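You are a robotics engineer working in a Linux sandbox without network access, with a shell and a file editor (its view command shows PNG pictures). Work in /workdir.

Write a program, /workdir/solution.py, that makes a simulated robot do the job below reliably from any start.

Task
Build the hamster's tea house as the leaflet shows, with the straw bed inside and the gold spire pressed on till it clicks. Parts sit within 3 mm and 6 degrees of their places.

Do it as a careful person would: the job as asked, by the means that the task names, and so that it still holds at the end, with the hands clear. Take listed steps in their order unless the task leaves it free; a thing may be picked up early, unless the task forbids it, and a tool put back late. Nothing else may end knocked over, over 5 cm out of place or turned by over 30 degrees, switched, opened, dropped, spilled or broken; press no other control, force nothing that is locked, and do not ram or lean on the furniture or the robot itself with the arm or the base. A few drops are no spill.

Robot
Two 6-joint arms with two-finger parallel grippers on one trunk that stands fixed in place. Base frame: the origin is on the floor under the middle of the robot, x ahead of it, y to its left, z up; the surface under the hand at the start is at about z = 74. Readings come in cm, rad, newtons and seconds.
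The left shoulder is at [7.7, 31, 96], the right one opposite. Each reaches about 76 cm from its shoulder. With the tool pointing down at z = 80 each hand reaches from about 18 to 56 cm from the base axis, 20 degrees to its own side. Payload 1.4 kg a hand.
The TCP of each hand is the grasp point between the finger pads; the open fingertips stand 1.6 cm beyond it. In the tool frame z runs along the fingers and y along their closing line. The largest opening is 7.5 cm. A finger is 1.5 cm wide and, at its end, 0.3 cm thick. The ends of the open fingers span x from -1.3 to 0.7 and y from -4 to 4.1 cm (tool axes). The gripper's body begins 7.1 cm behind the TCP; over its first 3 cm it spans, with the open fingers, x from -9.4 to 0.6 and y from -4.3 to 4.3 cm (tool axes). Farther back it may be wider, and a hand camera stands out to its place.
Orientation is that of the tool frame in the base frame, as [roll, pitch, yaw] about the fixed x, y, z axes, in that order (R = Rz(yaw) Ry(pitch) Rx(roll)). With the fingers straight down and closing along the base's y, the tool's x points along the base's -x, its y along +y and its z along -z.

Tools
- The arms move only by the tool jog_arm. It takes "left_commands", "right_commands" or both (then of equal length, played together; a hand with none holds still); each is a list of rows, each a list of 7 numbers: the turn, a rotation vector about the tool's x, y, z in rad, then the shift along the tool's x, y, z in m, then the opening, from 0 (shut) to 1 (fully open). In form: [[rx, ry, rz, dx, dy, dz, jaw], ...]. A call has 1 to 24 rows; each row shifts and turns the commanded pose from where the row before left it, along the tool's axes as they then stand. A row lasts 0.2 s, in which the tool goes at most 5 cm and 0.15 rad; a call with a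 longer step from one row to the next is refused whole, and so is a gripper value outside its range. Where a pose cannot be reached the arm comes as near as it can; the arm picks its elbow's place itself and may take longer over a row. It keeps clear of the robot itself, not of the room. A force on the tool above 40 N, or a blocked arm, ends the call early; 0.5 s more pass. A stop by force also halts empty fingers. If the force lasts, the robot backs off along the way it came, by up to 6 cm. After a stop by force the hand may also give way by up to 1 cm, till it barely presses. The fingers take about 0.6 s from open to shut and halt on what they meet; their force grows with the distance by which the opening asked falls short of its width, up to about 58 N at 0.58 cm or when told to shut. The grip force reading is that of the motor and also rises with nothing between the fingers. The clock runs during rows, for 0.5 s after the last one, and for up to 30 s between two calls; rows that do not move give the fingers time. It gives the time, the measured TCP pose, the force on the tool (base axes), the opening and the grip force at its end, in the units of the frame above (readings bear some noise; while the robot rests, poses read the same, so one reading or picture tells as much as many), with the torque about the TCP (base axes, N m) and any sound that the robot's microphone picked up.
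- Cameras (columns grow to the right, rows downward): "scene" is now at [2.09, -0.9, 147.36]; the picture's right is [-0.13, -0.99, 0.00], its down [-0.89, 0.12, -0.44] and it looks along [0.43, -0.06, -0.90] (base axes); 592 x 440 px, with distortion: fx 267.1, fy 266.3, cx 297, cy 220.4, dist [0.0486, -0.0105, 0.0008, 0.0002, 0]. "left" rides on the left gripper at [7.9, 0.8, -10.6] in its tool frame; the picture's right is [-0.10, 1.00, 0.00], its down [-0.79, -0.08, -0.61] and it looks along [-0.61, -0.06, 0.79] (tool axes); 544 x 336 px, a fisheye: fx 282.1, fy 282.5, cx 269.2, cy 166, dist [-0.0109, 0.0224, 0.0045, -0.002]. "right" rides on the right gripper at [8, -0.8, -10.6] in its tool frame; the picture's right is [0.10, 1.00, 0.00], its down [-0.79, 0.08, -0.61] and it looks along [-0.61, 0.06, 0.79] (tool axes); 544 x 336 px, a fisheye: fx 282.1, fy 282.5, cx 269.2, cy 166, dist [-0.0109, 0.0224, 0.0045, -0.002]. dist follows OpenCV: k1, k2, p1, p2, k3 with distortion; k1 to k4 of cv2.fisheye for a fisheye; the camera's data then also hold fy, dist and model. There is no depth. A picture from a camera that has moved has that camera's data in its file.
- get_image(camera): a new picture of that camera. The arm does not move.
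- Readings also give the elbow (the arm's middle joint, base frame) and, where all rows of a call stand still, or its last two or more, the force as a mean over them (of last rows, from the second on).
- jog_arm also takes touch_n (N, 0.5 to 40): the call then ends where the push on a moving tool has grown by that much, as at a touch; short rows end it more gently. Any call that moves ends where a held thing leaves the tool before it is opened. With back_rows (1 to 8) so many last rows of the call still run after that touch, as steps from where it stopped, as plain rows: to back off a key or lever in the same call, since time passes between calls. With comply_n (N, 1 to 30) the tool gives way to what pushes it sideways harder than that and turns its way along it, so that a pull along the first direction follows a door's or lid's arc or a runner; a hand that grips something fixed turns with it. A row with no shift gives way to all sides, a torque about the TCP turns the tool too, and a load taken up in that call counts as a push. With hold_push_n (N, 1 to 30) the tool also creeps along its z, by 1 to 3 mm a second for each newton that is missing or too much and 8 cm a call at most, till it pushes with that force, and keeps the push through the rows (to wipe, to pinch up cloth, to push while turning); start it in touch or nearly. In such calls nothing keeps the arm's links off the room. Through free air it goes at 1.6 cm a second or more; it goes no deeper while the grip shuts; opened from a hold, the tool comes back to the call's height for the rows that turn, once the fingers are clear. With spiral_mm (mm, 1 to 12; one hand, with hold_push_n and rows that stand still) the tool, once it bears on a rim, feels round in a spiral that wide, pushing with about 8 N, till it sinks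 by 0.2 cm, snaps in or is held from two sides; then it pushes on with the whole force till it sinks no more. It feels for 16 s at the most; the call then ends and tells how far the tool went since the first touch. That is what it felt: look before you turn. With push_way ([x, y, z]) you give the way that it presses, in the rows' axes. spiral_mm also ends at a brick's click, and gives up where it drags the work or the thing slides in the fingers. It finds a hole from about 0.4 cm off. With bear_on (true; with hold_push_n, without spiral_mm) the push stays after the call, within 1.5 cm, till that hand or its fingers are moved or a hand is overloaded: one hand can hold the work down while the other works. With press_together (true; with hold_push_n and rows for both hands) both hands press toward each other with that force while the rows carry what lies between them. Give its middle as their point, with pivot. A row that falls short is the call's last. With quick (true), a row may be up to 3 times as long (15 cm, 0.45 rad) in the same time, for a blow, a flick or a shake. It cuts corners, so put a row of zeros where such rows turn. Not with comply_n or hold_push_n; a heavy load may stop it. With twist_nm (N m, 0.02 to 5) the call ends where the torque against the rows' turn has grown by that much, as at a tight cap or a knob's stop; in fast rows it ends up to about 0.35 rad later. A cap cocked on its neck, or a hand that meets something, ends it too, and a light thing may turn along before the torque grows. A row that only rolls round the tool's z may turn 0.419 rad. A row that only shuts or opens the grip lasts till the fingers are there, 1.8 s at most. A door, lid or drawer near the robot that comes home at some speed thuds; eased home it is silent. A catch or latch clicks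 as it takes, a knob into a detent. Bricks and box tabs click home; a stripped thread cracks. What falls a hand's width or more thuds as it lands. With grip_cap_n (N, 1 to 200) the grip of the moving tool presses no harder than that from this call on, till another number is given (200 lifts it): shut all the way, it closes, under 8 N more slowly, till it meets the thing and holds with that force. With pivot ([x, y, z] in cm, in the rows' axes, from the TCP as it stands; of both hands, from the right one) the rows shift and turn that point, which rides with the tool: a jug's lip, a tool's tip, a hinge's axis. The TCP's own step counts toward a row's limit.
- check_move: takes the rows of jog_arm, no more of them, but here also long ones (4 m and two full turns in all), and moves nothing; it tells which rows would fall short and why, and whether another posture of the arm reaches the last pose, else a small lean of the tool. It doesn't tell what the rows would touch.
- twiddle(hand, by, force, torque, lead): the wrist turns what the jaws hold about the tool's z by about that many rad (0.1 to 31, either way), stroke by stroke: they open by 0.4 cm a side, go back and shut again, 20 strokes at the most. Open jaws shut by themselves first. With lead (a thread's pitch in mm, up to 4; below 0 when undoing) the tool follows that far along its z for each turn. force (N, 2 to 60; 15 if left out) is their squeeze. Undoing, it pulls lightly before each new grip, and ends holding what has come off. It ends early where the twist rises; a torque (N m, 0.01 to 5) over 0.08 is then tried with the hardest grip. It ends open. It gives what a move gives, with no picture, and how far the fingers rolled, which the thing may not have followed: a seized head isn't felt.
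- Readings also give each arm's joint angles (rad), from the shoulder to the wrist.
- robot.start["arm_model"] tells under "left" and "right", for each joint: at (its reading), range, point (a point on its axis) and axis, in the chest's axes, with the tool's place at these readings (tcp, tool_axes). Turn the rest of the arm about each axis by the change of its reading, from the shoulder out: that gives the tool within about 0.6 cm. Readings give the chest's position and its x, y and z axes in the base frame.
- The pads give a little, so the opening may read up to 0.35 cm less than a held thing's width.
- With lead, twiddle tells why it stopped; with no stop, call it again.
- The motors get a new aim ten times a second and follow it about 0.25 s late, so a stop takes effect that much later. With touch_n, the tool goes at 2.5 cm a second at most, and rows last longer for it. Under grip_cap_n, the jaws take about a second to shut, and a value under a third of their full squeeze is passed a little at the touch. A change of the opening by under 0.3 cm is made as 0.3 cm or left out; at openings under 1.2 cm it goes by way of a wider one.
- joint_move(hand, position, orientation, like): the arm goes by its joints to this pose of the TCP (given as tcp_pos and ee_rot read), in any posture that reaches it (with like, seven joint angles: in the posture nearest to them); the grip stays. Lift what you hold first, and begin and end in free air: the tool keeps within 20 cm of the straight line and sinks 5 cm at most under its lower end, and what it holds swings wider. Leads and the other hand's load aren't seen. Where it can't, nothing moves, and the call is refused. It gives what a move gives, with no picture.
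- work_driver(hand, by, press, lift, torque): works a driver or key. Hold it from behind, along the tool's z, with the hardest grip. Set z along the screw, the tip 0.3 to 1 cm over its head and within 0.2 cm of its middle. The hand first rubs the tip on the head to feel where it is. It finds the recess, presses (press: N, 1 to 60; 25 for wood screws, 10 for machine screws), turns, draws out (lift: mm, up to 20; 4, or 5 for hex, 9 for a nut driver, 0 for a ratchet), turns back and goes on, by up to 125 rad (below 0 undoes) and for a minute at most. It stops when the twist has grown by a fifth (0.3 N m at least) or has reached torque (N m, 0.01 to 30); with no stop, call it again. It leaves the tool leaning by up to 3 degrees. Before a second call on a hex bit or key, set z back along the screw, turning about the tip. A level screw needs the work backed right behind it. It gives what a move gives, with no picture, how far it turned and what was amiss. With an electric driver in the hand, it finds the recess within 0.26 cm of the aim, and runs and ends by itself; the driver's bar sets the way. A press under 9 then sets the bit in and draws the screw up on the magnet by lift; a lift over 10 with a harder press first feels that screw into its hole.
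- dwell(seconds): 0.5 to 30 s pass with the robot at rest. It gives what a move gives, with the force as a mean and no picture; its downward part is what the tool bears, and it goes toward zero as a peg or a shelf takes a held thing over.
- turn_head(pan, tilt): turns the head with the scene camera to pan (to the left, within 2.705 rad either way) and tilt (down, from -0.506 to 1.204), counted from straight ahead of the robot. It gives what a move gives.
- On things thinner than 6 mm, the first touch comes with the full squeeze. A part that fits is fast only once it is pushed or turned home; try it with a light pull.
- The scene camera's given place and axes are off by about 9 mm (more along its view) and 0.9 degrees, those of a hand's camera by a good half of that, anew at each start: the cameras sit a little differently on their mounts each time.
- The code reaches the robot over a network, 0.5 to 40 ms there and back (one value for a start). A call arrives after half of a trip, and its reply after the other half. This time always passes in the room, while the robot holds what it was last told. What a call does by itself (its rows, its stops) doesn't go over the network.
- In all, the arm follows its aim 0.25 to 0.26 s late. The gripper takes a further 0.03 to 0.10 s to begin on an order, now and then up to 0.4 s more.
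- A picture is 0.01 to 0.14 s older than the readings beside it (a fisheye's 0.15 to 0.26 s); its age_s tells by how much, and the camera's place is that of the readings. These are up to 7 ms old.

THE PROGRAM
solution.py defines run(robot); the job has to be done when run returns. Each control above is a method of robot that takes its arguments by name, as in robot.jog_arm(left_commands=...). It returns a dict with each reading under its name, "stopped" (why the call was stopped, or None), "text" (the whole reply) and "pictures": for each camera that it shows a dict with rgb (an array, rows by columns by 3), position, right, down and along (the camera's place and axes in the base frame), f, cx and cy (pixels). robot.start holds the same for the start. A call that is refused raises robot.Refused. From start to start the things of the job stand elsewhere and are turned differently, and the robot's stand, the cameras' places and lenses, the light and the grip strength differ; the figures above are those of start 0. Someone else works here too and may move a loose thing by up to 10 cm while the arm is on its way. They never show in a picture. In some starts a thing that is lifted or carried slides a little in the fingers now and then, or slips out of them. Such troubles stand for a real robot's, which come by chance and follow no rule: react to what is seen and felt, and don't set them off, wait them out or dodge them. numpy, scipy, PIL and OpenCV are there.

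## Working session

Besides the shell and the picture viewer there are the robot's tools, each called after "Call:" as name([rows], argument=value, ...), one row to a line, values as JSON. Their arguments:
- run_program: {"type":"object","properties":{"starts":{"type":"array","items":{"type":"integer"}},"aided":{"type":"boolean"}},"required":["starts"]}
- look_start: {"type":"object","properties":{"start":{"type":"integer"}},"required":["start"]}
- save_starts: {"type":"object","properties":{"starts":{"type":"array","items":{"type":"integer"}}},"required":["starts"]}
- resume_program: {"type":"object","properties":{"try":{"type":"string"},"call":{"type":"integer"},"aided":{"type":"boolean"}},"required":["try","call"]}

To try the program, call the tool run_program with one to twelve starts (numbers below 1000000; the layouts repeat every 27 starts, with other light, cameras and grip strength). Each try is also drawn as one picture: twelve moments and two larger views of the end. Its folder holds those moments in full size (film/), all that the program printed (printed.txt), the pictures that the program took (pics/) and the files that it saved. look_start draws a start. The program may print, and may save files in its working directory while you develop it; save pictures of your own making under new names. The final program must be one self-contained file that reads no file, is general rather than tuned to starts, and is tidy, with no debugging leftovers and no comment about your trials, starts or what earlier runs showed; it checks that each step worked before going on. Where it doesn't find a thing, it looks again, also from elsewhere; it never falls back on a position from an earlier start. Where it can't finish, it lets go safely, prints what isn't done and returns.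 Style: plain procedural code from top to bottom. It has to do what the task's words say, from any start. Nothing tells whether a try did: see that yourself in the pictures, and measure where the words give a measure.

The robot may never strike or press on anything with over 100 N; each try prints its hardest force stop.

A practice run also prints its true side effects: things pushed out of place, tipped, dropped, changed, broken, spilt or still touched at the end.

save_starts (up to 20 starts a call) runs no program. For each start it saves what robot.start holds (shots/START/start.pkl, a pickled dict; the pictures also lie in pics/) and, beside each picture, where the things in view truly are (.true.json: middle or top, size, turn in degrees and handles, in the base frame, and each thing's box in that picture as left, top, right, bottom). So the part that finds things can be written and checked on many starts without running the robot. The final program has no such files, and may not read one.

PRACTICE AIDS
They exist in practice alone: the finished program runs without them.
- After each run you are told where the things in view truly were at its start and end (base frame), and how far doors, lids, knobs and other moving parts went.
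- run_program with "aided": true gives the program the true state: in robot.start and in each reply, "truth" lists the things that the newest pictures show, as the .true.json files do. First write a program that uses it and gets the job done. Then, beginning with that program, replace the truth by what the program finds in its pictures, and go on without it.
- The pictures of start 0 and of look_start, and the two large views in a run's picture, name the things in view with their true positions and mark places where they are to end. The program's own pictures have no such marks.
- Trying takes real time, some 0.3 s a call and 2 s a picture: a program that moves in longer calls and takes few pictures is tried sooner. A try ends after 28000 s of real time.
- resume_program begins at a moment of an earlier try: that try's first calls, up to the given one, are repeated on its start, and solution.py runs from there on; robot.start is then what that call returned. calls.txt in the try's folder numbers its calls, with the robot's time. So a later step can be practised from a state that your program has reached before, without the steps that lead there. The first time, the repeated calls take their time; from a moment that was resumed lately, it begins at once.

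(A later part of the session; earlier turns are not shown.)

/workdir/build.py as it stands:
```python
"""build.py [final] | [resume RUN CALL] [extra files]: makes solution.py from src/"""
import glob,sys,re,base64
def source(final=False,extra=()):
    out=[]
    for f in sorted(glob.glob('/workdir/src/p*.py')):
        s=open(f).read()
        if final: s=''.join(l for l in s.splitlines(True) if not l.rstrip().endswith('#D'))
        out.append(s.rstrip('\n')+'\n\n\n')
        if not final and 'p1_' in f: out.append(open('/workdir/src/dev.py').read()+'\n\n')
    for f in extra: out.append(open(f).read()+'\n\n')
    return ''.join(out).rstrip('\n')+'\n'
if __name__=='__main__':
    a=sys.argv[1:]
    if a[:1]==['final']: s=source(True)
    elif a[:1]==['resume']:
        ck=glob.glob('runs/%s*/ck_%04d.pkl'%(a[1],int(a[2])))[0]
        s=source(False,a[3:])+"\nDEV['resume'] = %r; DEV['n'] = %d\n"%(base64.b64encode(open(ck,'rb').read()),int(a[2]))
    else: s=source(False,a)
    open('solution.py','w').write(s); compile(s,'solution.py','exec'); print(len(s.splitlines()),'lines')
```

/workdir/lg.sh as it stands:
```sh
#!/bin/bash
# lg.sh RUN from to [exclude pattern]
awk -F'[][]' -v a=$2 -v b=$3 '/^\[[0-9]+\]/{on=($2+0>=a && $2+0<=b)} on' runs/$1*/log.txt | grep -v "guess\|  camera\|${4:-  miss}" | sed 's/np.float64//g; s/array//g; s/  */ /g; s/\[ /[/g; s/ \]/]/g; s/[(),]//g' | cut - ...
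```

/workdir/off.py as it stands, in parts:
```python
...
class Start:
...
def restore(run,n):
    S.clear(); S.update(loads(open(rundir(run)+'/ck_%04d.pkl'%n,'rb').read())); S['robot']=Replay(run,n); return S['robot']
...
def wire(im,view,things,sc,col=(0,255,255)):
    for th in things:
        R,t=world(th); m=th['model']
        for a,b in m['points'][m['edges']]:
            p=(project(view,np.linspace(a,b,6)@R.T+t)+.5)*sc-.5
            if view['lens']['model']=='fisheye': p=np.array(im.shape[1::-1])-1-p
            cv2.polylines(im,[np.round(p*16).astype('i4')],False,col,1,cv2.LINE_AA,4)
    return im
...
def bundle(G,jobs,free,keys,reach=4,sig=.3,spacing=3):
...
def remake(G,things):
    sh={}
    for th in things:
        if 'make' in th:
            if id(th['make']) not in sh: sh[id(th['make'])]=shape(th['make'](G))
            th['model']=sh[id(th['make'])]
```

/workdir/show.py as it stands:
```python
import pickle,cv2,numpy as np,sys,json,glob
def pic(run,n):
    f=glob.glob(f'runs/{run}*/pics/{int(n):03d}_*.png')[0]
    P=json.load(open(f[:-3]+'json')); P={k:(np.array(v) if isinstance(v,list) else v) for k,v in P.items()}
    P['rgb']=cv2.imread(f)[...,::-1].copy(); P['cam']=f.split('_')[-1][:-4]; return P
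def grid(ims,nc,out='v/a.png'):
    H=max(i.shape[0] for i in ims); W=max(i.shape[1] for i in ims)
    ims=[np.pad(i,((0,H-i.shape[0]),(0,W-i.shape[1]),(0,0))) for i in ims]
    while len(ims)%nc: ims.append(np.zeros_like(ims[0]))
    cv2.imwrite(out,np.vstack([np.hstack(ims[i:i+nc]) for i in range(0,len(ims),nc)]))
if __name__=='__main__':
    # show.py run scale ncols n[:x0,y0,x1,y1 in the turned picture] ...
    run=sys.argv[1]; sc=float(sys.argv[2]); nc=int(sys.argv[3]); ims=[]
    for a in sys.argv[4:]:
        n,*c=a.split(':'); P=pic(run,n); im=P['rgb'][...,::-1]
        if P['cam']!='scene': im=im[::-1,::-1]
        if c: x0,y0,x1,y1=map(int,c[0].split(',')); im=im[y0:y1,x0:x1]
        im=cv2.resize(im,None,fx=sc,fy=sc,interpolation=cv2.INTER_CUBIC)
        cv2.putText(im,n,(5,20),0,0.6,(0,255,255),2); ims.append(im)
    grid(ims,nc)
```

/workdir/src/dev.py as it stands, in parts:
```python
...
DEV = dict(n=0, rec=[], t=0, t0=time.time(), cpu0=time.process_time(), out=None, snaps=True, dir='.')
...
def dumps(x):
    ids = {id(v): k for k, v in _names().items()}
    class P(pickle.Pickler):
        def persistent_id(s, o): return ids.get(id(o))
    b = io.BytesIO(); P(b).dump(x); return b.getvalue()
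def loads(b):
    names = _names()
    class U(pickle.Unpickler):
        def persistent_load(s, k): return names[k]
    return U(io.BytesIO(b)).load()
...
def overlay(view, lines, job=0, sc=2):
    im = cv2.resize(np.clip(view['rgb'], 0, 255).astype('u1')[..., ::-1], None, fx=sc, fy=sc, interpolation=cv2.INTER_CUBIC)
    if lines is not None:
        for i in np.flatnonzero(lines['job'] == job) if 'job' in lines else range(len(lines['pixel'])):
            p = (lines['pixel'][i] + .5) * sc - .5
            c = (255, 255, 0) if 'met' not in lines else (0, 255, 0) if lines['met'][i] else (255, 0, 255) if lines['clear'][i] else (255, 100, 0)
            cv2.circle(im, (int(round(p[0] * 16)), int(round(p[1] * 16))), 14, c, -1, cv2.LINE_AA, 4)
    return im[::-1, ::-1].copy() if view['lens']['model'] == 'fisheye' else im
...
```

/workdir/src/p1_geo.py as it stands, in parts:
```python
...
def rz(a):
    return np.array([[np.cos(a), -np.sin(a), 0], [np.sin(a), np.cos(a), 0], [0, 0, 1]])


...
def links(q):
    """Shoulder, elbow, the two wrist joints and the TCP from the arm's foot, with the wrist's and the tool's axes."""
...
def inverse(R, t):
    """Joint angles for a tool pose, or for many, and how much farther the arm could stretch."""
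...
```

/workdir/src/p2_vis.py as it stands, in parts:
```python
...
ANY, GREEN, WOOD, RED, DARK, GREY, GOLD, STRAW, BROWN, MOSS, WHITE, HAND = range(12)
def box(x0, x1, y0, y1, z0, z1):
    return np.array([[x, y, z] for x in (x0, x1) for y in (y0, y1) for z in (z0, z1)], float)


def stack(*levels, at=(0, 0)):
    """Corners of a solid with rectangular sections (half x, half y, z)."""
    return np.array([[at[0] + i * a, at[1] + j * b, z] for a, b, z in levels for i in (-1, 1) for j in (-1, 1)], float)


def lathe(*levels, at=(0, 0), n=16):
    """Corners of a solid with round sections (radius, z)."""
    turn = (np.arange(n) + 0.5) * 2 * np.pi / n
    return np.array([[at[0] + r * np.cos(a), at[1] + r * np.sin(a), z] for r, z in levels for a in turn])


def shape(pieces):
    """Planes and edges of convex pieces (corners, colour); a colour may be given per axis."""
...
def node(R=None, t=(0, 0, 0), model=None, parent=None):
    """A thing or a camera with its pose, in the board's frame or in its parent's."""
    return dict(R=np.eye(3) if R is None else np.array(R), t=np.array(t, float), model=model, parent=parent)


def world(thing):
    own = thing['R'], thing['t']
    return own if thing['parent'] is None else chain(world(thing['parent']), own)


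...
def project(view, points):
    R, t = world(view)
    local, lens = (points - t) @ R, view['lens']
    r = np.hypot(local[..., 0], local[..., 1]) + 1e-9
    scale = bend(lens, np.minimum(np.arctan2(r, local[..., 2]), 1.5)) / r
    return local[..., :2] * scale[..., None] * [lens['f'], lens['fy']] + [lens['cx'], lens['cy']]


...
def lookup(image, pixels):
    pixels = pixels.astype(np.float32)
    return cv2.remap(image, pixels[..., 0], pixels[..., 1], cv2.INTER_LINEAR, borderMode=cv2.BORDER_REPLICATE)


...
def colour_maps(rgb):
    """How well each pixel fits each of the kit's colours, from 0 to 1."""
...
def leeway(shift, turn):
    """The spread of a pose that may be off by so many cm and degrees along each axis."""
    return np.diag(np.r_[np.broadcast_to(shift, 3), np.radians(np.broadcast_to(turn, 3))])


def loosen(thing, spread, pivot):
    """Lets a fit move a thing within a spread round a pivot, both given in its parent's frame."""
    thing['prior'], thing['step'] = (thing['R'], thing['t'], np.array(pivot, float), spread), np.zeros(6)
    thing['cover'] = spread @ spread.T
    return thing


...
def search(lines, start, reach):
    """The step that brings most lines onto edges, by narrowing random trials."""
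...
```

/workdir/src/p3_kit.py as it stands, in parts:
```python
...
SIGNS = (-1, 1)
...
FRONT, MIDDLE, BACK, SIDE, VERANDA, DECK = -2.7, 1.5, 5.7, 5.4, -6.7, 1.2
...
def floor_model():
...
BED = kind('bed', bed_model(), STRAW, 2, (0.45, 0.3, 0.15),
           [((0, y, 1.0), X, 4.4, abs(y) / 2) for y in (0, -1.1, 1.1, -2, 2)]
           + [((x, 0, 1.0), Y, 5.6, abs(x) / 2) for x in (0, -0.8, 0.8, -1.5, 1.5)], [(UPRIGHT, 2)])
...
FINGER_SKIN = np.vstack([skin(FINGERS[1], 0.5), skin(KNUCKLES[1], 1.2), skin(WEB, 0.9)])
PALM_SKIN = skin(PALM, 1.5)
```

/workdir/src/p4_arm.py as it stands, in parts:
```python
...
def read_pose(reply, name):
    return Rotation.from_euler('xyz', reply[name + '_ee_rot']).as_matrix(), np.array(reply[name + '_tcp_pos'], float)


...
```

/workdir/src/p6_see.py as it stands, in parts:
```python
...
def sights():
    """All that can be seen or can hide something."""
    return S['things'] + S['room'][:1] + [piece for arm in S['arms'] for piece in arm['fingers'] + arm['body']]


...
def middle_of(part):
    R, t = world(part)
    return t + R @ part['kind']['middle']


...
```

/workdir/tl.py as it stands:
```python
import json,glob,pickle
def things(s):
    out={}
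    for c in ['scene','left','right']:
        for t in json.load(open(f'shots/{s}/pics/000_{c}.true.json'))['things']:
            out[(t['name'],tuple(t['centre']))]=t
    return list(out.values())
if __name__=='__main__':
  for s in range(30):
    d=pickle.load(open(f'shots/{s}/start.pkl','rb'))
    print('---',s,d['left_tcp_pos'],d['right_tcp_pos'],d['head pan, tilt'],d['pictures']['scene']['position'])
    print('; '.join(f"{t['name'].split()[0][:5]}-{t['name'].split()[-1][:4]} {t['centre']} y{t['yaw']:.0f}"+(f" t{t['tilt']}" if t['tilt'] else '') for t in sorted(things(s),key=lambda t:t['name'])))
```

View /workdir/v/b.png

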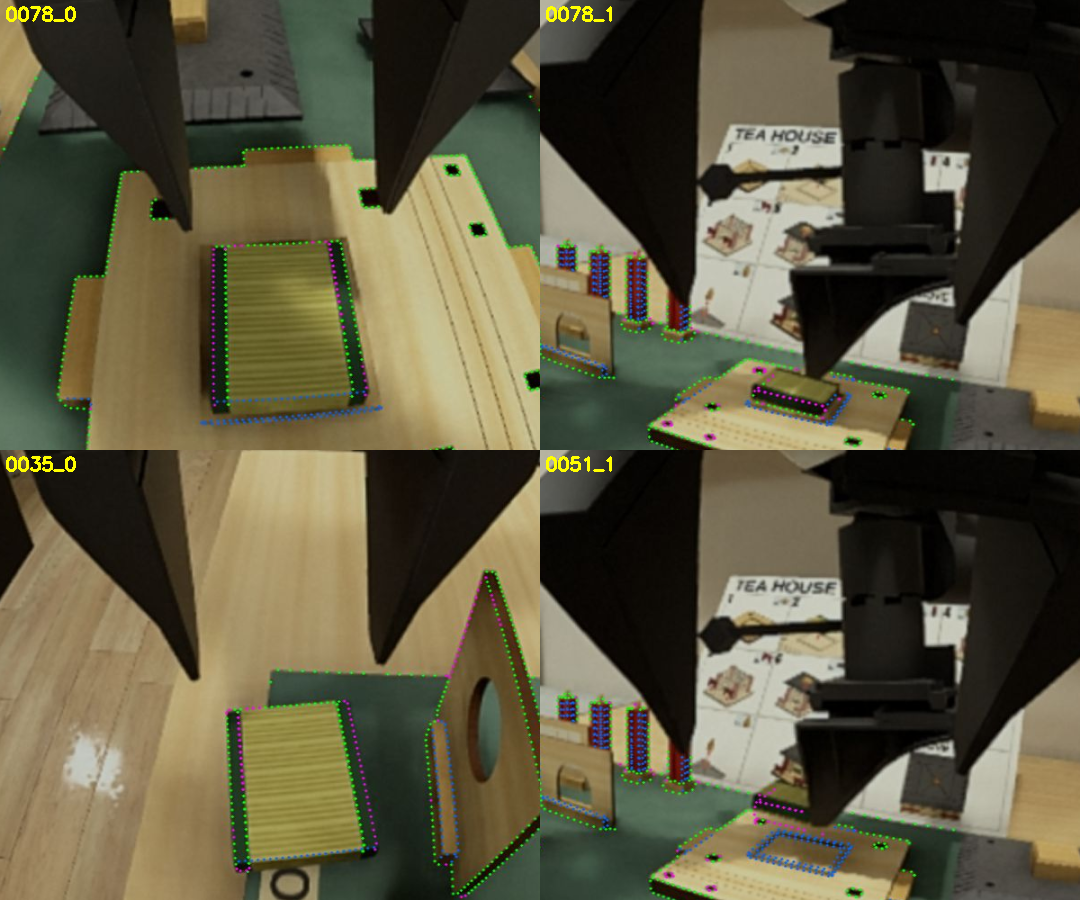

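```bash
cd /workdir && cat >> off.py <<'EOF'
def collect(run,n,stop,fn=None):
    """replays from checkpoint n; gives frozen (n, views, things) of each look up to call `stop`"""
    restore(run,n); got=[]
    class Done(Exception): pass
    def sn(views,lines,label=''):
        th=[dict(node(*world(t),t['model']),kind=t.get('kind'),fixed=t.get('fixed'),held=t['parent'] is not None) for t in sights()]
        got.append((DEV['n'],[dict(node(*world(v)),lens=v['lens'],rgb=v['rgb'].astype('f2')) for v in views],th))
        if DEV['n']>=stop: raise Done
    g=globals(); old=g['snap']; g['snap']=sn
    try: (fn or nextstep)()
    except (Done,Diverged,Trouble) as e: print(run,n,'ended',DEV['n'],type(e).__name__,e)
    g['snap']=old
    return got
def thaw(v):
    v['rgb']=v['rgb'].astype('f4'); v['maps']=colour_maps(v['rgb']); return v
EOF
cat > c1.py <<'EOF'
from off import *
jobs={'a':[('016_start0',27,121),('016_start1',27,78),('016_start3',40,128),('016_start4',27,153),('016_start1',635,779),('016_start4',566,656)],
'b':[('016_start3',1287,1354),('016_start3',1354,1410),('016_start3',1410,1498),('016_start4',994,1065),('016_start4',1065,1140),('016_start0',511,579)]}[sys.argv[1]]
for run,n,stop in jobs:
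    got=collect(run,n,stop); open('/tmp/L_%s_%d.pkl'%(run,n),'wb').write(dumps(got)); print(run,n,len(got),flush=True)
EOF
ls runs/016_start3/ck* | tr '\n' ' '; (python3 c1.py a > /tmp/a.txt 2>&1 &); python3 c1.py b; sleep 20; cat /tmp/a.txt; python3 - <<'EOF'
import json,glob
seen={}
for f in glob.glob('/workdir/shots/[0-9]/pics/*.true.json'):
    d=json.load(open(f)); d=d if isinstance(d,list) else d.get('things',d)
    for t in d:
        if t['name'] not in seen: seen[t['name']]=1; print(t['name'],t.get('size'))
EOF
```

```text
runs/016_start3/ck_0022.pkl runs/016_start3/ck_0040.pkl runs/016_start3/ck_0128.pkl runs/016_start3/ck_0196.pkl runs/016_start3/ck_0260.pkl runs/016_start3/ck_0307.pkl runs/016_start3/ck_0366.pkl runs/016_start3/ck_0441.pkl runs/016_start3/ck_0551.pkl runs/016_start3/ck_1287.pkl runs/016_start3/ck_1354.pkl runs/016_start3/ck_1410.pkl runs/016_start3/ck_2174.pkl 016_start3 1287 ended 1354 Done 
016_start3 1287 6
016_start3 1354 ended 1410 Done 
016_start3 1354 7
016_start3 1410 ended 1498 Done 
016_start3 1410 13
016_start4 994 ended 1065 Done 
016_start4 994 8
016_start4 1065 ended 1141 Done 
016_start4 1065 9
016_start0 511 ended 579 Done 
016_start0 511 10
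016_start0 27 ended 121 Done 
016_start0 27 13
016_start1 27 ended 78 Done 
016_start1 27 8
016_start3 40 ended 128 Done 
016_start3 40 11
016_start4 27 ended 153 Done 
016_start4 27 20
016_start1 635 ended 779 Done 
016_start1 635 15
016_start4 566 ended 656 Done 
016_start4 566 11
straw bed block [5.6, 4.4, 1.2]
grooved corner post [1.8, 1.8, 9.2]
paper-paned wall [9.7, 0.4, 7.1]
round-window wall [7.3, 0.4, 7.1]
doorway wall [9.7, 0.4, 7.1]
wide lower roof [16.2, 13.8, 2.9]
red upper storey [5.0, 5.0, 3.6]
pointed top roof [8.4, 8.4, 5.1]
veranda railing [4.6, 0.6, 3.6]
gold roof spire [1.5, 1.5, 3.2]
tea house floor [15.2, 15.4, 1.5]
```

```bash
cd /workdir && cat > b5.py <<'EOF'
from off import *
def L(*names):
    out=[]
    for nm in names: out+=loads(open('/tmp/L_016_%s.pkl'%nm,'rb').read())
    return out
def crop(view,th,size=150,sc=3,draw=True):
    R,t=world(th); c=project(view,t+R@th['kind']['middle']); im=np.clip(view['rgb'].astype('f4')*1.3,0,255).astype('u1')[...,::-1]
    im=cv2.resize(im,None,fx=sc,fy=sc,interpolation=cv2.INTER_CUBIC)[::-1,::-1].copy()
    if draw: wire(im,view,[th],sc)
    c=np.array(im.shape[1::-1])-1-((c+.5)*sc-.5); h=size*sc//2
    im=cv2.copyMakeBorder(im,h,h,h,h,0); x,y=np.clip(c,0,np.array(im.shape[1::-1])-2*h-1).astype(int)
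    return im[y:y+2*h,x:x+2*h]
if __name__=='__main__':
    ims=[]
    for nm,idx in (('start0_27',(0,6,12)),('start3_40',(1,5,10)),('start4_27',(1,7))):
        looks=L(nm)
        for i in idx:
            n,views,th=looks[i]; b=[t for t in th if t['kind'] is BED][0]
            ims.append(crop(views[0],b,120,3,False))
            R,t=world(b); v=views[0]; px=project(v,np.array([[x,0,1.2] for x in (-2,0,2)])@R.T+t); print(nm,n,lookup(v['rgb'].astype('f4'),px[None]).round()[0].tolist())
    grid(ims,4)
EOF
python3 b5.py
```

```text
start0_27 31 [[10.0, 24.0, 7.0], [105.0, 96.0, 38.0], [13.0, 28.0, 12.0]]
start0_27 78 [[17.0, 32.0, 16.0], [40.0, 32.0, 6.0], [88.0, 67.0, 34.0]]
start0_27 121 [[19.0, 34.0, 17.0], [106.0, 96.0, 40.0], [7.0, 11.0, 1.0]]
start3_40 47 [[18.0, 33.0, 17.0], [55.0, 46.0, 14.0], [8.0, 17.0, 7.0]]
start3_40 88 [[25.0, 44.0, 25.0], [71.0, 64.0, 23.0], [6.0, 5.0, 0.0]]
start3_40 128 [[33.0, 59.0, 33.0], [106.0, 96.0, 39.0], [9.0, 15.0, 3.0]]
start4_27 35 [[12.0, 24.0, 11.0], [178.0, 168.0, 85.0], [39.0, 64.0, 37.0]]
start4_27 87 [[36.0, 58.0, 33.0], [161.0, 154.0, 79.0], [39.0, 63.0, 37.0]]
```

View /workdir/v/a.png

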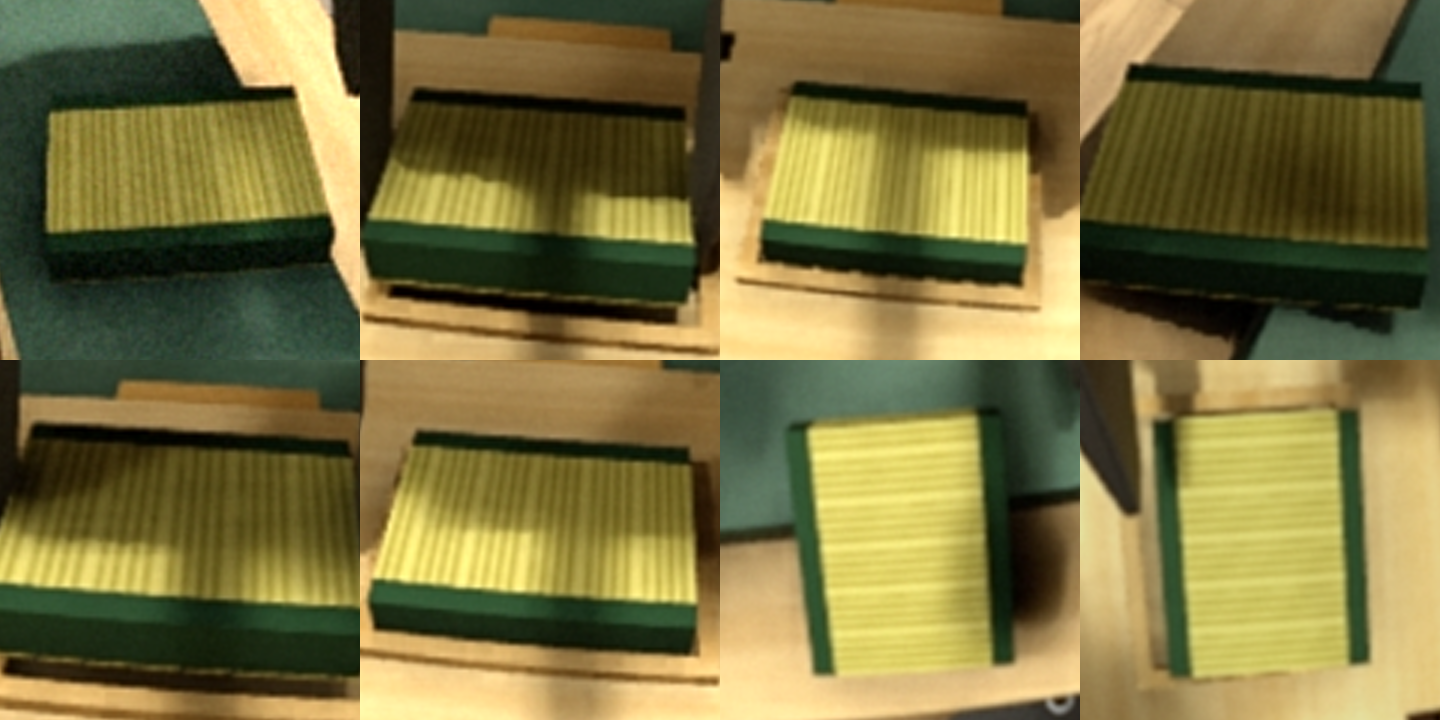

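```bash
cd /workdir && cat > b6.py <<'EOF'
from b5 import *
def run_bundle(G,makers,looks,keys,rounds=4,skip=()):
    """makers: kind name or 'floor' -> make"""
    jobs=[];free=[]
    for n,views,th in looks:
        want=[]
        for t in th:
            nm=t['kind']['name'] if t['kind'] else 'floor' if t['model'] is not None and len(t['model']['planes'])==len(floor_model()['planes']) and t['fixed'] else None
            if nm in makers and t['t'][2]>-20 and (nm=='floor' or np.linalg.norm(t['t']-views[0]['t'])<22):
                t['make']=makers[nm]; want.append(t)
                if nm!='floor':
                    lev=abs(t['R'][2,2])>.995 and not t['held'] and min(abs(t['t'][2]-z) for z in (0,1.2))<.35 and nm in ('bed','wide roof','pointed roof','storey')
                    if lev: t['t'][2]=min((0,1.2),key=lambda z:abs(t['t'][2]-z)); t['R']=rz(np.arctan2(t['R'][1,0],t['R'][0,0]))
                    free.append(loosen(t,leeway((.2,.2,.01),(.1,.1,2)) if lev else leeway(.12,1.5),t['t']))
        if want:
            for v in views: jobs.append((thaw(v),th,want))
    remake(G,{id(t):t for j in jobs for t in j[1]}.values())
    for i in range(rounds): Ls=bundle(G,jobs,free,keys,6 if i<2 else 3,sig=.15)
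    return jobs,Ls
if __name__=='__main__':
    G=dict(a=1.75,b=2.2,c=2.8,z0=.1,ix=2.4,iy=3.0,ox=2.8,oy=3.4,h=1.5)
    bed=lambda g:[(box(-g['a'],g['a'],-g['c'],g['c'],g['z0'],1.2),STRAW)]+[(box(g['a']*s,g['b']*s,-g['c'],g['c'],g['z0'],1.2),MOSS) for s in SIGNS]
    def floor(g):
        p=[(box(-7.7,7.7,-7.6,7.6,0,DECK),(DARK,DARK,WOOD))]
        for s in SIGNS: p+=[(box(MIDDLE+s*g['ix'],MIDDLE+s*g['ox'],-g['oy'],g['oy'],DECK,g['h']),WOOD),(box(MIDDLE-g['ix'],MIDDLE+g['ix'],s*g['iy'],s*g['oy'],DECK,g['h']),WOOD)]
        return p
    looks=L('start0_27')[::2]+L('start3_40')[1::2]+L('start4_27')[::3]+L('start1_27')[::2]
    jobs,Ls=run_bundle(G,dict(bed=bed,floor=floor),looks,list(G),5)
    pick=[j for j,(v,th,w) in enumerate(jobs) if len(w)==2 and np.linalg.norm(v['t']-[1.5,0,1.2])<19]
    grid([overlay(jobs[j][0],Ls,j,3)[330:850,500:1150] for j in pick[::max(1,len(pick)//4)][:4]],2)
EOF
python3 b6.py
```

```text
met 0.827 rms 0.359 a=1.76(0.00) b=2.26(0.01) c=2.82(0.01) z0=0.24(0.01) ix=2.40(0.03) iy=2.93(0.01) ox=2.70(0.01) oy=3.33(0.02) h=1.47(0.02)
met 0.831 rms 0.35 a=1.76(0.00) b=2.26(0.01) c=2.82(0.01) z0=0.24(0.01) ix=2.34(0.04) iy=2.93(0.02) ox=2.70(0.01) oy=3.31(0.02) h=1.48(0.02)
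met 0.834 rms 0.318 a=1.74(0.00) b=2.24(0.00) c=2.81(0.00) z0=0.24(0.01) ix=2.30(0.02) iy=2.92(0.01) ox=2.70(0.01) oy=3.30(0.01) h=1.49(0.01)
met 0.838 rms 0.318 a=1.74(0.00) b=2.23(0.00) c=2.81(0.00) z0=0.24(0.01) ix=2.29(0.01) iy=2.91(0.01) ox=2.70(0.00) oy=3.30(0.01) h=1.50(0.01)
met 0.839 rms 0.317 a=1.74(0.00) b=2.23(0.00) c=2.81(0.00) z0=0.23(0.01) ix=2.29(0.01) iy=2.91(0.01) ox=2.70(0.00) oy=3.30(0.01) h=1.50(0.01)
```

View /workdir/v/a.png

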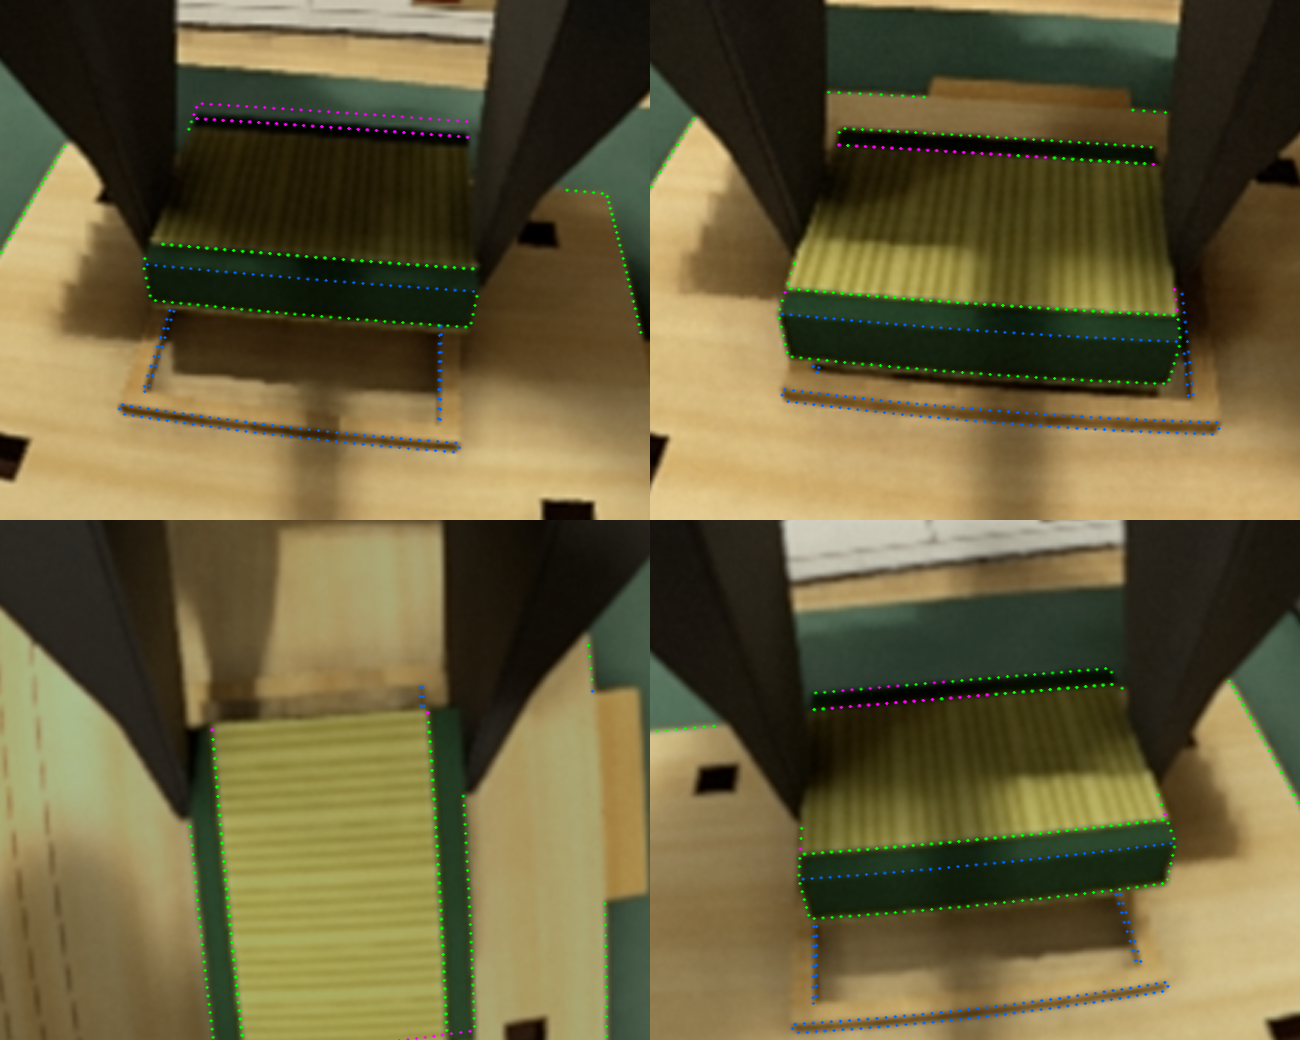

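```bash
cd /workdir && cat > b7.py <<'EOF'
from b6 import *
G=dict(wx=6.9,wy=8.1,we=.4,tx=5.6,ty=6.8,bo=2,bz=2.7,bc=1.8, si=2.04,so=2.5,p0=.14,p1=1.57,z0=.88,z1=2.72, pl=2,r0=.8,ro=4.2,r1=1.11,rt=1.06,r2=2.82,rr=.9,rz=4.2,pin=.31, s0=.75,s1=1.1,s2=.46,s3=2.05,s4=.04)
wide=lambda g:[(stack((g['wx'],g['wy'],0),(g['wx'],g['wy'],g['we']),(g['tx'],g['ty'],1.2)),GREY),(stack((g['bo'],g['bo'],1.2),(g['bo'],g['bo'],g['bz']),(g['bc'],g['bc'],2.9)),WOOD)]+[(lathe((0.36,1.19),(0.36,1.203),at=(4.2*i,SIDE*j),n=8),DARK) for i in SIGNS for j in SIGNS]
sto=lambda g:[(box(g['si'],g['so'],-g['so'],g['so'],0,3.6)@rz(k*np.pi/2),RED) for k in range(4)]+[(box(g['so']-.01,g['so']+.01,s*g['p0'],s*g['p1'],g['z0'],g['z1'])@rz(k*np.pi/2),ANY) for k in range(4) for s in SIGNS]
top=lambda g:[(stack((g['pl']-.2,g['pl']-.2,0),(g['pl'],g['pl'],.2),(g['pl'],g['pl'],g['r0'])),ANY),(stack((g['ro'],g['ro'],g['r0']),(g['ro'],g['ro'],g['r1']),(g['rt'],g['rt'],g['r2'])),GREY),(lathe((g['rr'],g['r2']),(g['rr'],g['rz'])),RED),(lathe((g['pin'],g['rz']),(g['pin'],4.95),(.2,5.1)),WOOD)]
spi=lambda g:[(lathe((g['s0'],0),(g['s0'],g['s1']),(g['s2'],g['s3']),(g['s4'],3.2)),GOLD)]
if __name__=='__main__':
    looks=L('start3_1287')+L('start3_1354')+L('start3_1410')[:9]+L('start4_994')[::2]+L('start4_1065')+L('start0_511')[:6]+L('start4_566')[:5]
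    jobs,Ls=run_bundle(G,{'wide roof':wide,'storey':sto,'pointed roof':top,'spire':spi},looks,list(G),4)
    ims=[]
    for nm in ('wide roof','storey','pointed roof','spire'):
        c=[(j,t) for j,(v,th,w) in enumerate(jobs) for t in w if t['kind']['name']==nm and (t['held'] or nm=='spire')]
        for j,t in [c[0],c[len(c)//2],c[-1]]:
            v=jobs[j][0]; im=overlay(v,Ls,j,3); p=project(v,middle_of(t)); p=np.array(im.shape[1::-1])-p*3; h={'spire':110,'wide roof':400}.get(nm,260)
            im=cv2.copyMakeBorder(im,h,h,h,h,0); x,y=np.clip(p,0,np.array(im.shape[1::-1])-2*h-1).astype(int); ims.append(cv2.resize(im[y:y+2*h,x:x+2*h],(380,380),interpolation=cv2.INTER_AREA))
    grid(ims,4)
EOF
python3 b7.py | tail -2
```

```text
met 0.805 rms 0.339 wx=6.92(0.00) wy=8.11(0.00) we=0.39(0.00) tx=5.41(0.01) ty=6.61(0.01) bo=2.01(0.00) bz=2.61(0.01) bc=1.80(0.01) si=2.05(0.01) so=2.50(0.00) p0=0.14(0.00) p1=1.57(0.00) z0=0.88(0.00) z1=2.71(0.00) pl=2.00(0.15) r0=0.81(0.02) ro=4.20(0.00) r1=1.08(0.01) rt=1.08(0.02) r2=2.79(0.01) rr=0.92(0.00) rz=4.17(0.01) pin=0.30(0.01) s0=0.75(0.01) s1=1.15(0.04) s2=0.43(0.04) s3=2.16(0.11) s4=0.02(0.01)
met 0.807 rms 0.335 wx=6.92(0.00) wy=8.11(0.00) we=0.39(0.00) tx=5.42(0.02) ty=6.61(0.02) bo=2.01(0.00) bz=2.61(0.01) bc=1.81(0.01) si=2.05(0.01) so=2.50(0.00) p0=0.14(0.00) p1=1.57(0.00) z0=0.88(0.00) z1=2.71(0.00) pl=2.00(0.15) r0=0.80(0.02) ro=4.20(0.00) r1=1.08(0.01) rt=1.08(0.02) r2=2.79(0.01) rr=0.92(0.00) rz=4.17(0.01) pin=0.30(0.01) s0=0.75(0.01) s1=1.15(0.04) s2=0.42(0.04) s3=2.20(0.11) s4=0.02(0.01)
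```

View /workdir/v/a.png

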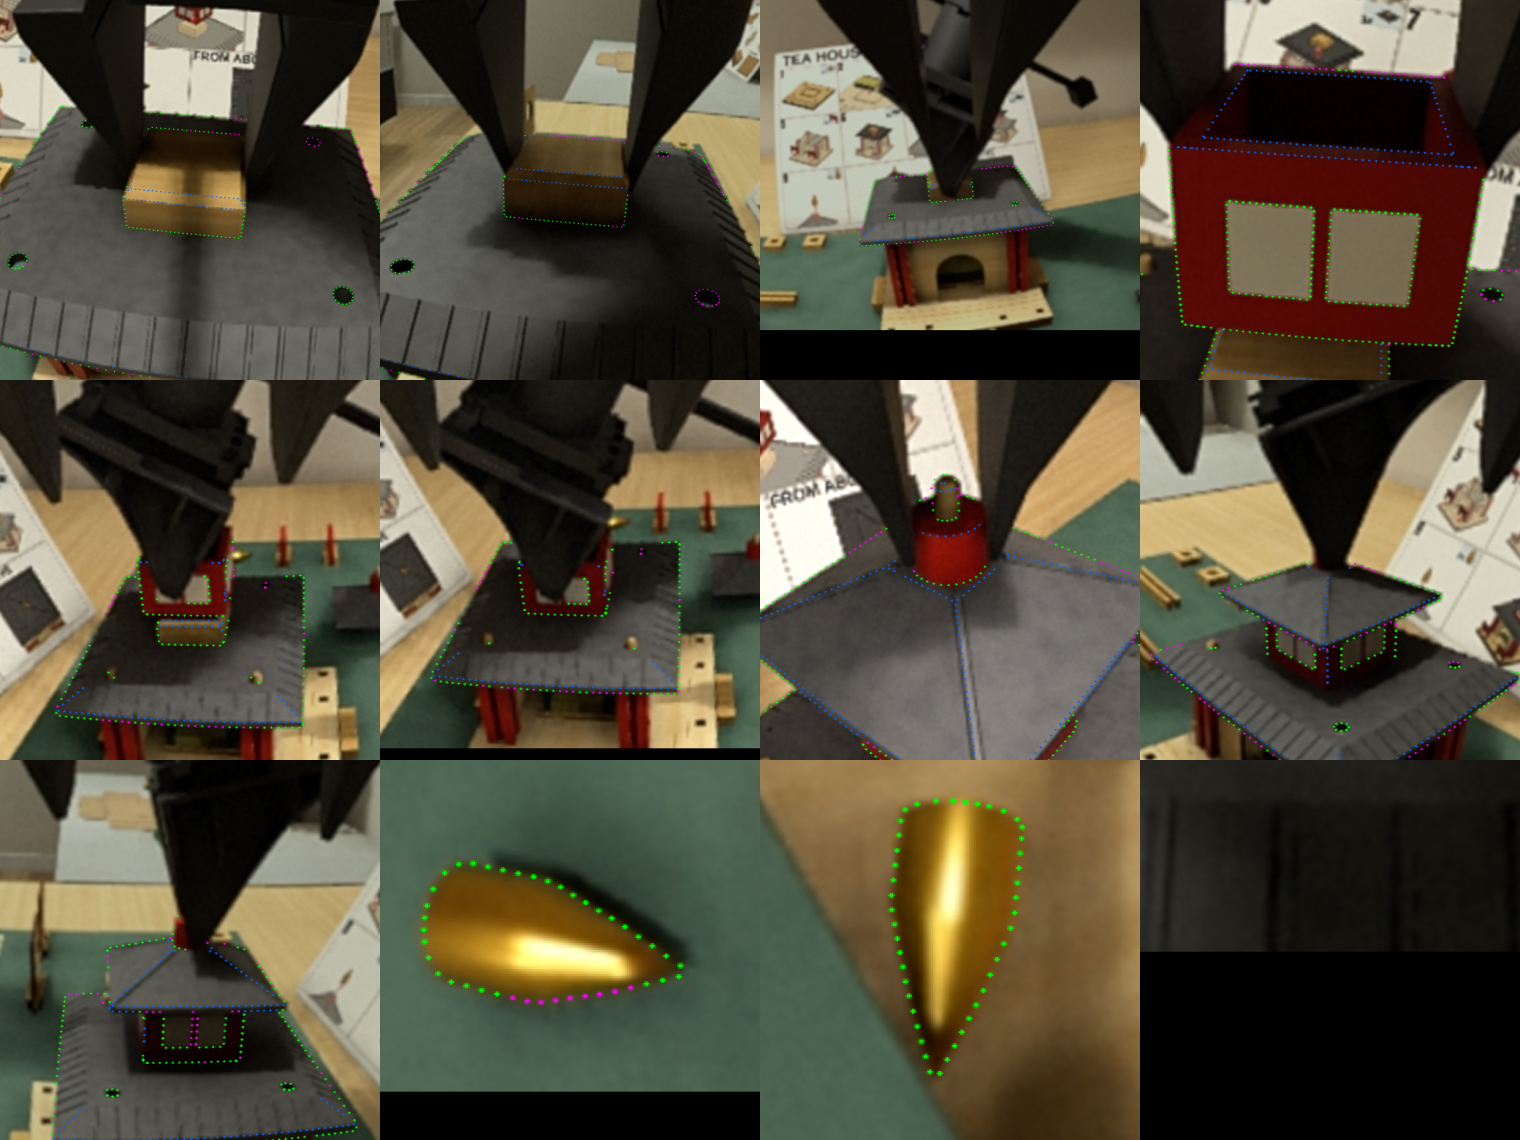

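```bash
cd /workdir && grep -h "STOP" runs/016_start0/log.txt | cut -c1-420 | head -2; ./lg.sh 016_start0 27 38 "  miss\|widen" 190; ./lg.sh 016_start0 204 218 "  miss\|widen" 190;  python3 - <<'EOF'
import pickle,collections,numpy as np
rec=pickle.load(open('runs/016_start0/rec.pkl','rb'))
for n,name,k,r in rec:
    if n in (35,36,209,210,212): print(n,name,[np.round(r[s+x],2).tolist() for s in ('left','right') for x in ('_tcp_pos','_joint angles')])
print(collections.Counter(name for n,name,k,r in rec if n<511))
EOF
```

```text
[36] STOP left None ["left hand out of reach, approached as far as the arm can: row 3 (row 3: the arm would meet the robot's body; short by 0.3 cm and 0.0 rad)"]
[210] STOP right None ["right hand out of reach, approached as far as the arm can: row 9 (row 9: the arm would meet the robot's body; short by 1.1 cm and 0.035 rad)"]
[27] look ['right' 0.91 [0.13 0.36 0.12 0.21 0.03 -0.13]]
[27] find spire 0.77 t [14.9 -31.79 0.74] r [74.7 65.6 -74.7]
[27] hemmed in spire False
[27] hemmed in storey False
[27] hemmed in pointed roof False
[27] ===== step 0 bed robot t 46.70 real 47.45 cpu 10.09
[27] plan left 1.26 open 6.40 lean 15.00 t [-12.34 14.3 2.21] r [129.8 109.1 -17.1] to t [1.5 0. 1.2] r [0. 0. 180.] 0.3 0
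[28] left follow 21 dq [5. 6. -1. 1. 2. 6.] t [-12.3 14.46 6.08]
[31] look ['left' 0.88 [0.58 0.56 -0.54 0.93 1.41 -0.01]]
[31] part bed 0.67 [-0.01 -0.1 -0.02 2.07 -0.34 -0.84] t [-12.4 13.9 -0.02] r [1.5 -1.7 79.2]
[31] find bed 0.69 t [-12.4 13.91 -0.02] r [1.5 -1.9 79.2]
[32] left follow 3 dq [7. 3. -1. 4. -2. -5.] t [-12.28 14.32 3.94]
[34] look ['left' 0.9 [0.01 -0.04 -0.02 0.06 -0.06 -0.]]
[34] part bed 0.72 [0.01 0.03 0.01 0.41 -0.02 -0.16] t [-12.39 13.94 -0.01] r [1.8 -2.2 79.1]
[36] STOP left None ["left hand out of reach approached as far as the arm can: row 3 row 3: the arm would meet the robot's body; short by 0.3 cm and 0.0 rad"]
[37] TROUBLE the arm was stopped
[37] plan right 1.68 open 6.80 lean 17.64 t [-12.62 12.74 2.14] r [-105.5 127.7 16.4] to t [1.5 0. 1.2] r [0. 0. 0.] 0.3 0
[205] grasp miss [0.03 0.02 0.04 -0. -0. -0.]
[206] gap 1.74 force 33.00
[207] left follow 7 dq [-0. 10. 7. -5. -0. -0.] t [11.57 23.82 9.31]
[208] right follow 13 dq [6. 6. -3. 1. -1. 2.] t [-11.18 -40.92 22.82]
[209] left follow 20 dq [3. -7. 1. 5. -2. 10.] t [-2.7 -5.26 9.92]
[209] watch t [-18.81 -15.25 19.39] r [-38.3 143.1 11.2]
[210] STOP right None ["right hand out of reach approached as far as the arm can: row 9 row 9: the arm would meet the robot's body; short by 1.1 cm and 0.035 rad"]
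[212] STOP right None ["right hand out of reach approached as far as the arm can: row 1 row 1: the arm would meet the robot's body; short by 0.6 cm and 0.035 rad"]
[214] STOP right None ["right hand out of reach approached as far as the arm can: row 1 row 1: the arm would meet the robot's body; short by 0.5 cm and 0.035 rad"]
[215] TROUBLE the right arm was stopped on its way
[216] left follow 3 dq [-0. 11. 4. -2. 1. 0.] t [-2.74 -5.19 11.41]
[218] look ['left' 0.86 [-0.13 -0.16 0.11 -0.03 -0.23 -0.31]]
[218] part post 0.63 [0.14 0. 0.18 -0.25 0.06 -0.] t [-2.88 -5.26 5.9] r [0.3 0.4 -89.7]
35 jog_arm [[24.05, 8.56, 80.05], [0.86, 0.2, 0.0, 2.37, 0.36, 1.34, -0.91], [50.03, -36.9, 87.6], [-0.16, 0.78, 0.0, 1.13, 1.09, 1.59, 0.09]]
36 jog_arm [[23.96, 8.64, 78.98], [0.86, 0.24, 0.0, 2.38, 0.32, 1.35, -0.9], [50.03, -36.9, 87.6], [-0.16, 0.78, 0.0, 1.13, 1.09, 1.59, 0.09]]
209 jog_arm [[33.58, -10.97, 86.17], [0.96, 0.81, 0.0, 1.16, 0.89, 1.37, -0.61], [26.28, -45.1, 98.51], [-0.55, 0.07, 0.0, 1.74, 1.34, 1.57, -0.56]]
210 jog_arm [[33.58, -10.97, 86.22], [0.96, 0.81, 0.0, 1.15, 0.89, 1.37, -0.61], [21.24, -21.7, 96.58], [0.58, -0.7, 0.0, 2.37, 0.99, 1.68, 0.09]]
212 jog_arm [[33.63, -10.99, 86.22], [0.96, 0.81, 0.0, 1.15, 0.89, 1.37, -0.61], [21.27, -21.56, 96.76], [0.59, -0.71, 0.0, 2.37, 0.98, 1.69, 0.1]]
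Counter({'jog_arm': 388, 'get_image': 114, 'joint_move': 6, 'start': 1, 'turn_head': 1, 'dwell': 1})
```

```bash
cd /workdir && python3 - <<'EOF'
from off import *
import collections
H=[]
for f in glob.glob('runs/01[1-6]*/rec.pkl'):
    for n,name,k,r in pickle.load(open(f,'rb')):
        if isinstance(r,dict) and 'left_joint angles' in r:
            for s,sg in(('left',1),('right',-1)):
                R,t=read_pose(r,s); q=inverse(R,t-[6,30*sg,96])[0]
                H.append((r[s+'_joint angles'][3],*q))
                if s+' hand out of reach' in r.get('text',''): print(f[5:15],n,s,np.round(r[s+'_joint angles'],2),q.round(2),t.round(1),r['text'].split('as the arm can')[1].split('\n')[0][10:70])
H=np.array(H); i=np.argsort(-H[:,0])[:400:50]; print(H[i].round(2))
print(Start(0).start['arm_model']['left'] if 0 else '')
EOF
cat x4.py | head -40
```

```text
014_start0 27 left [ 0.9   0.27  0.    2.28  0.48  1.43 -0.86] [-0.9   0.27  2.28  0.47 -0.14 -0.86] [24.1  8.9 80. ] ow 3: the arm would meet the robot's body; short by 1.0 cm a
016_start0 36 left [ 0.86  0.24  0.    2.38  0.32  1.35 -0.9 ] [-0.86  0.24  2.38  0.32 -0.22 -0.91] [24.   8.6 79. ] ow 3: the arm would meet the robot's body; short by 0.3 cm a
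016_start0 210 right [ 0.58 -0.7   0.    2.37  0.99  1.68  0.09] [ 0.58 -0.7   2.37  0.99 -0.11 -0.09] [ 21.2 -21.7  96.6] ow 9: the arm would meet the robot's body; short by 1.1 cm a
016_start0 212 right [ 0.59 -0.71  0.    2.37  0.98  1.69  0.1 ] [ 0.59 -0.71  2.37  0.98 -0.12 -0.1 ] [ 21.3 -21.6  96.8] ow 1: the arm would meet the robot's body; short by 0.6 cm a
016_start0 214 right [ 0.6  -0.72  0.    2.37  0.98  1.69  0.1 ] [ 0.6  -0.72  2.37  0.98 -0.12 -0.1 ] [ 21.2 -21.5  96.9] ow 1: the arm would meet the robot's body; short by 0.5 cm a
[[ 2.56 -0.4   0.14  2.56  0.25 -0.23 -0.76]
 [ 2.42 -0.9  -0.63  2.42  0.86  0.17  0.32]
 [ 2.41 -1.11 -0.69  2.41  0.99  0.37  0.8 ]
 [ 2.39  0.14 -0.28  2.39  0.67  0.67  1.06]
 [ 2.38  1.24 -0.82  2.38  0.97 -0.45 -0.57]
 [ 2.38  1.18 -0.58  2.38  0.99 -0.44 -0.83]
 [ 2.37  1.18 -0.25  2.37  0.52 -0.56 -0.74]
 [ 2.36 -1.13 -0.24  2.36  0.52  0.5   0.71]]

def run(robot):
    robot = Recorder(robot); cv2.setNumThreads(1); set_up(robot)
    for arm in S['arms']:
        anchor(arm); set_jaws(arm, 7.5)
        follow(arm, paced(straight(arm, world(arm['tool']), parked(arm)), 3.5))
    dice = np.random.default_rng(int(robot.start['left_tcp_pos'][0]*100)); out = []
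    while len(out) < 350:
        arm = S['arms'][len(out) % 2]
        h = dice.uniform(-np.pi, np.pi); R = rotm(np.array([np.cos(h), np.sin(h), 0]) * np.radians(dice.uniform(0, 55))) @ rz(dice.uniform(-np.pi, np.pi)) @ DOWN
        t = np.array([36, arm['side'] * dice.uniform(-15, 45), dice.choice([77, 78, 82, 88, 96])]) - arm['foot']
        Q = [inverse(R, t - k * X) for k in range(21)]
        ok = [s > 1 and (q > Q_LOW + .03).all() and (q < Q_HIGH - .03).all() for q, s in Q]
        n = ok.index(False) if False in ok else 21
        if n < 14: continue
        poses = [forward(arm['motor'] + (Q[0][0] - arm['motor']) * k) for k in (1 / 3, 2 / 3)] + [(R, t - k * X) for k in range(n)]
        R0, t0 = arm['aim']; rows = []
        for R1, t1 in poses:
            rows.append([*rotv(R0.T @ R1).tolist(), *(R0.T @ (t1 - t0) / 100).tolist(), 1.0]); R0, t0 = R1, t1
        try: text = robot.check_move(**{arm['name'] + '_commands': rows})['text']
        except robot.Refused as e: text = 'REFUSED ' + str(e)
        out.append((arm['name'], poses, text))
    pickle.dump(out, open('body.pkl', 'wb'))
```

```bash
cd /workdir && python3 - <<'EOF'
from off import *
P=np.vstack([PALM_SKIN,FINGER_SKIN+3.75*Y,FINGER_SKIN*[1,-1,1]-3.75*Y])
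def feats(q,sg):
    sh,el,pj,yj,t,w,R=links(q); p=P@R.T+t
    base=np.hypot(np.hypot(p[:,0],p[:,1]),np.maximum(p[:,2]-0,0)).min()
    up=cdist(p,np.linspace(sh,el,12)).min()
    plat=np.hypot(np.maximum(p[:,0]+6-16,0),np.maximum(p[:,2]+96-90,0)).min()
    return base,up,plat
ok=[];bad=[]
for f in glob.glob('runs/01[1-6]*/rec.pkl'):
    for n,name,k,r in pickle.load(open(f,'rb')):
        if isinstance(r,dict) and 'left_joint angles' in r:
            for s,sg in(('left',1),('right',-1)):
                R,t=read_pose(r,s); q=inverse(R,t-[6,30*sg,96])[0]
                if s+' hand out of reach' in r.get('text',''): print(n,np.round(feats(q,sg),1))
                elif q[2]>2.0 and s+'_commands' in k: ok.append(feats(q,sg))
ok=np.array(ok); print(np.sort(ok,0)[[0,3,10,30]].round(1))
import re
for f in glob.glob('runs/015*/body.pkl'):
    for name,poses,text in pickle.load(open(f,'rb')):
        m=re.search(r"row (\d+)[^\n]*?body",text)
        if m and int(m[1])>3:
            R,t=poses[int(m[1])-1]; q=inverse(R,t)[0]; F=feats(q,1)
            if F[2]>2.2: bad.append((*F,q[1],q[2]))
bad=np.array(bad); print(len(bad)); print(np.percentile(bad,[5,25,50,75,95,100],axis=0).round(1))
EOF
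```

```text
27 [21.8 21.8  1.2]
36 [21.3 20.8  1.1]
210 [14.9 13.2  6. ]
212 [14.9 13.2  6.2]
214 [14.9 13.2  6.2]
[[11.4  9.7  0.7]
 [15.1 13.3  0.9]
 [15.8 15.6  1.1]
 [17.1 17.1  3.7]]
63
[[ 6.1  4.4  2.3 -0.9  2.2]
 [13.3 12.4  3.4 -0.4  2.4]
 [17.4 15.9  4.5  0.1  2.5]
 [22.2 21.4  6.1  0.4  2.6]
 [30.3 26.1  8.2  0.6  2.8]
 [42.  28.3  9.2  0.9  2.8]]
```

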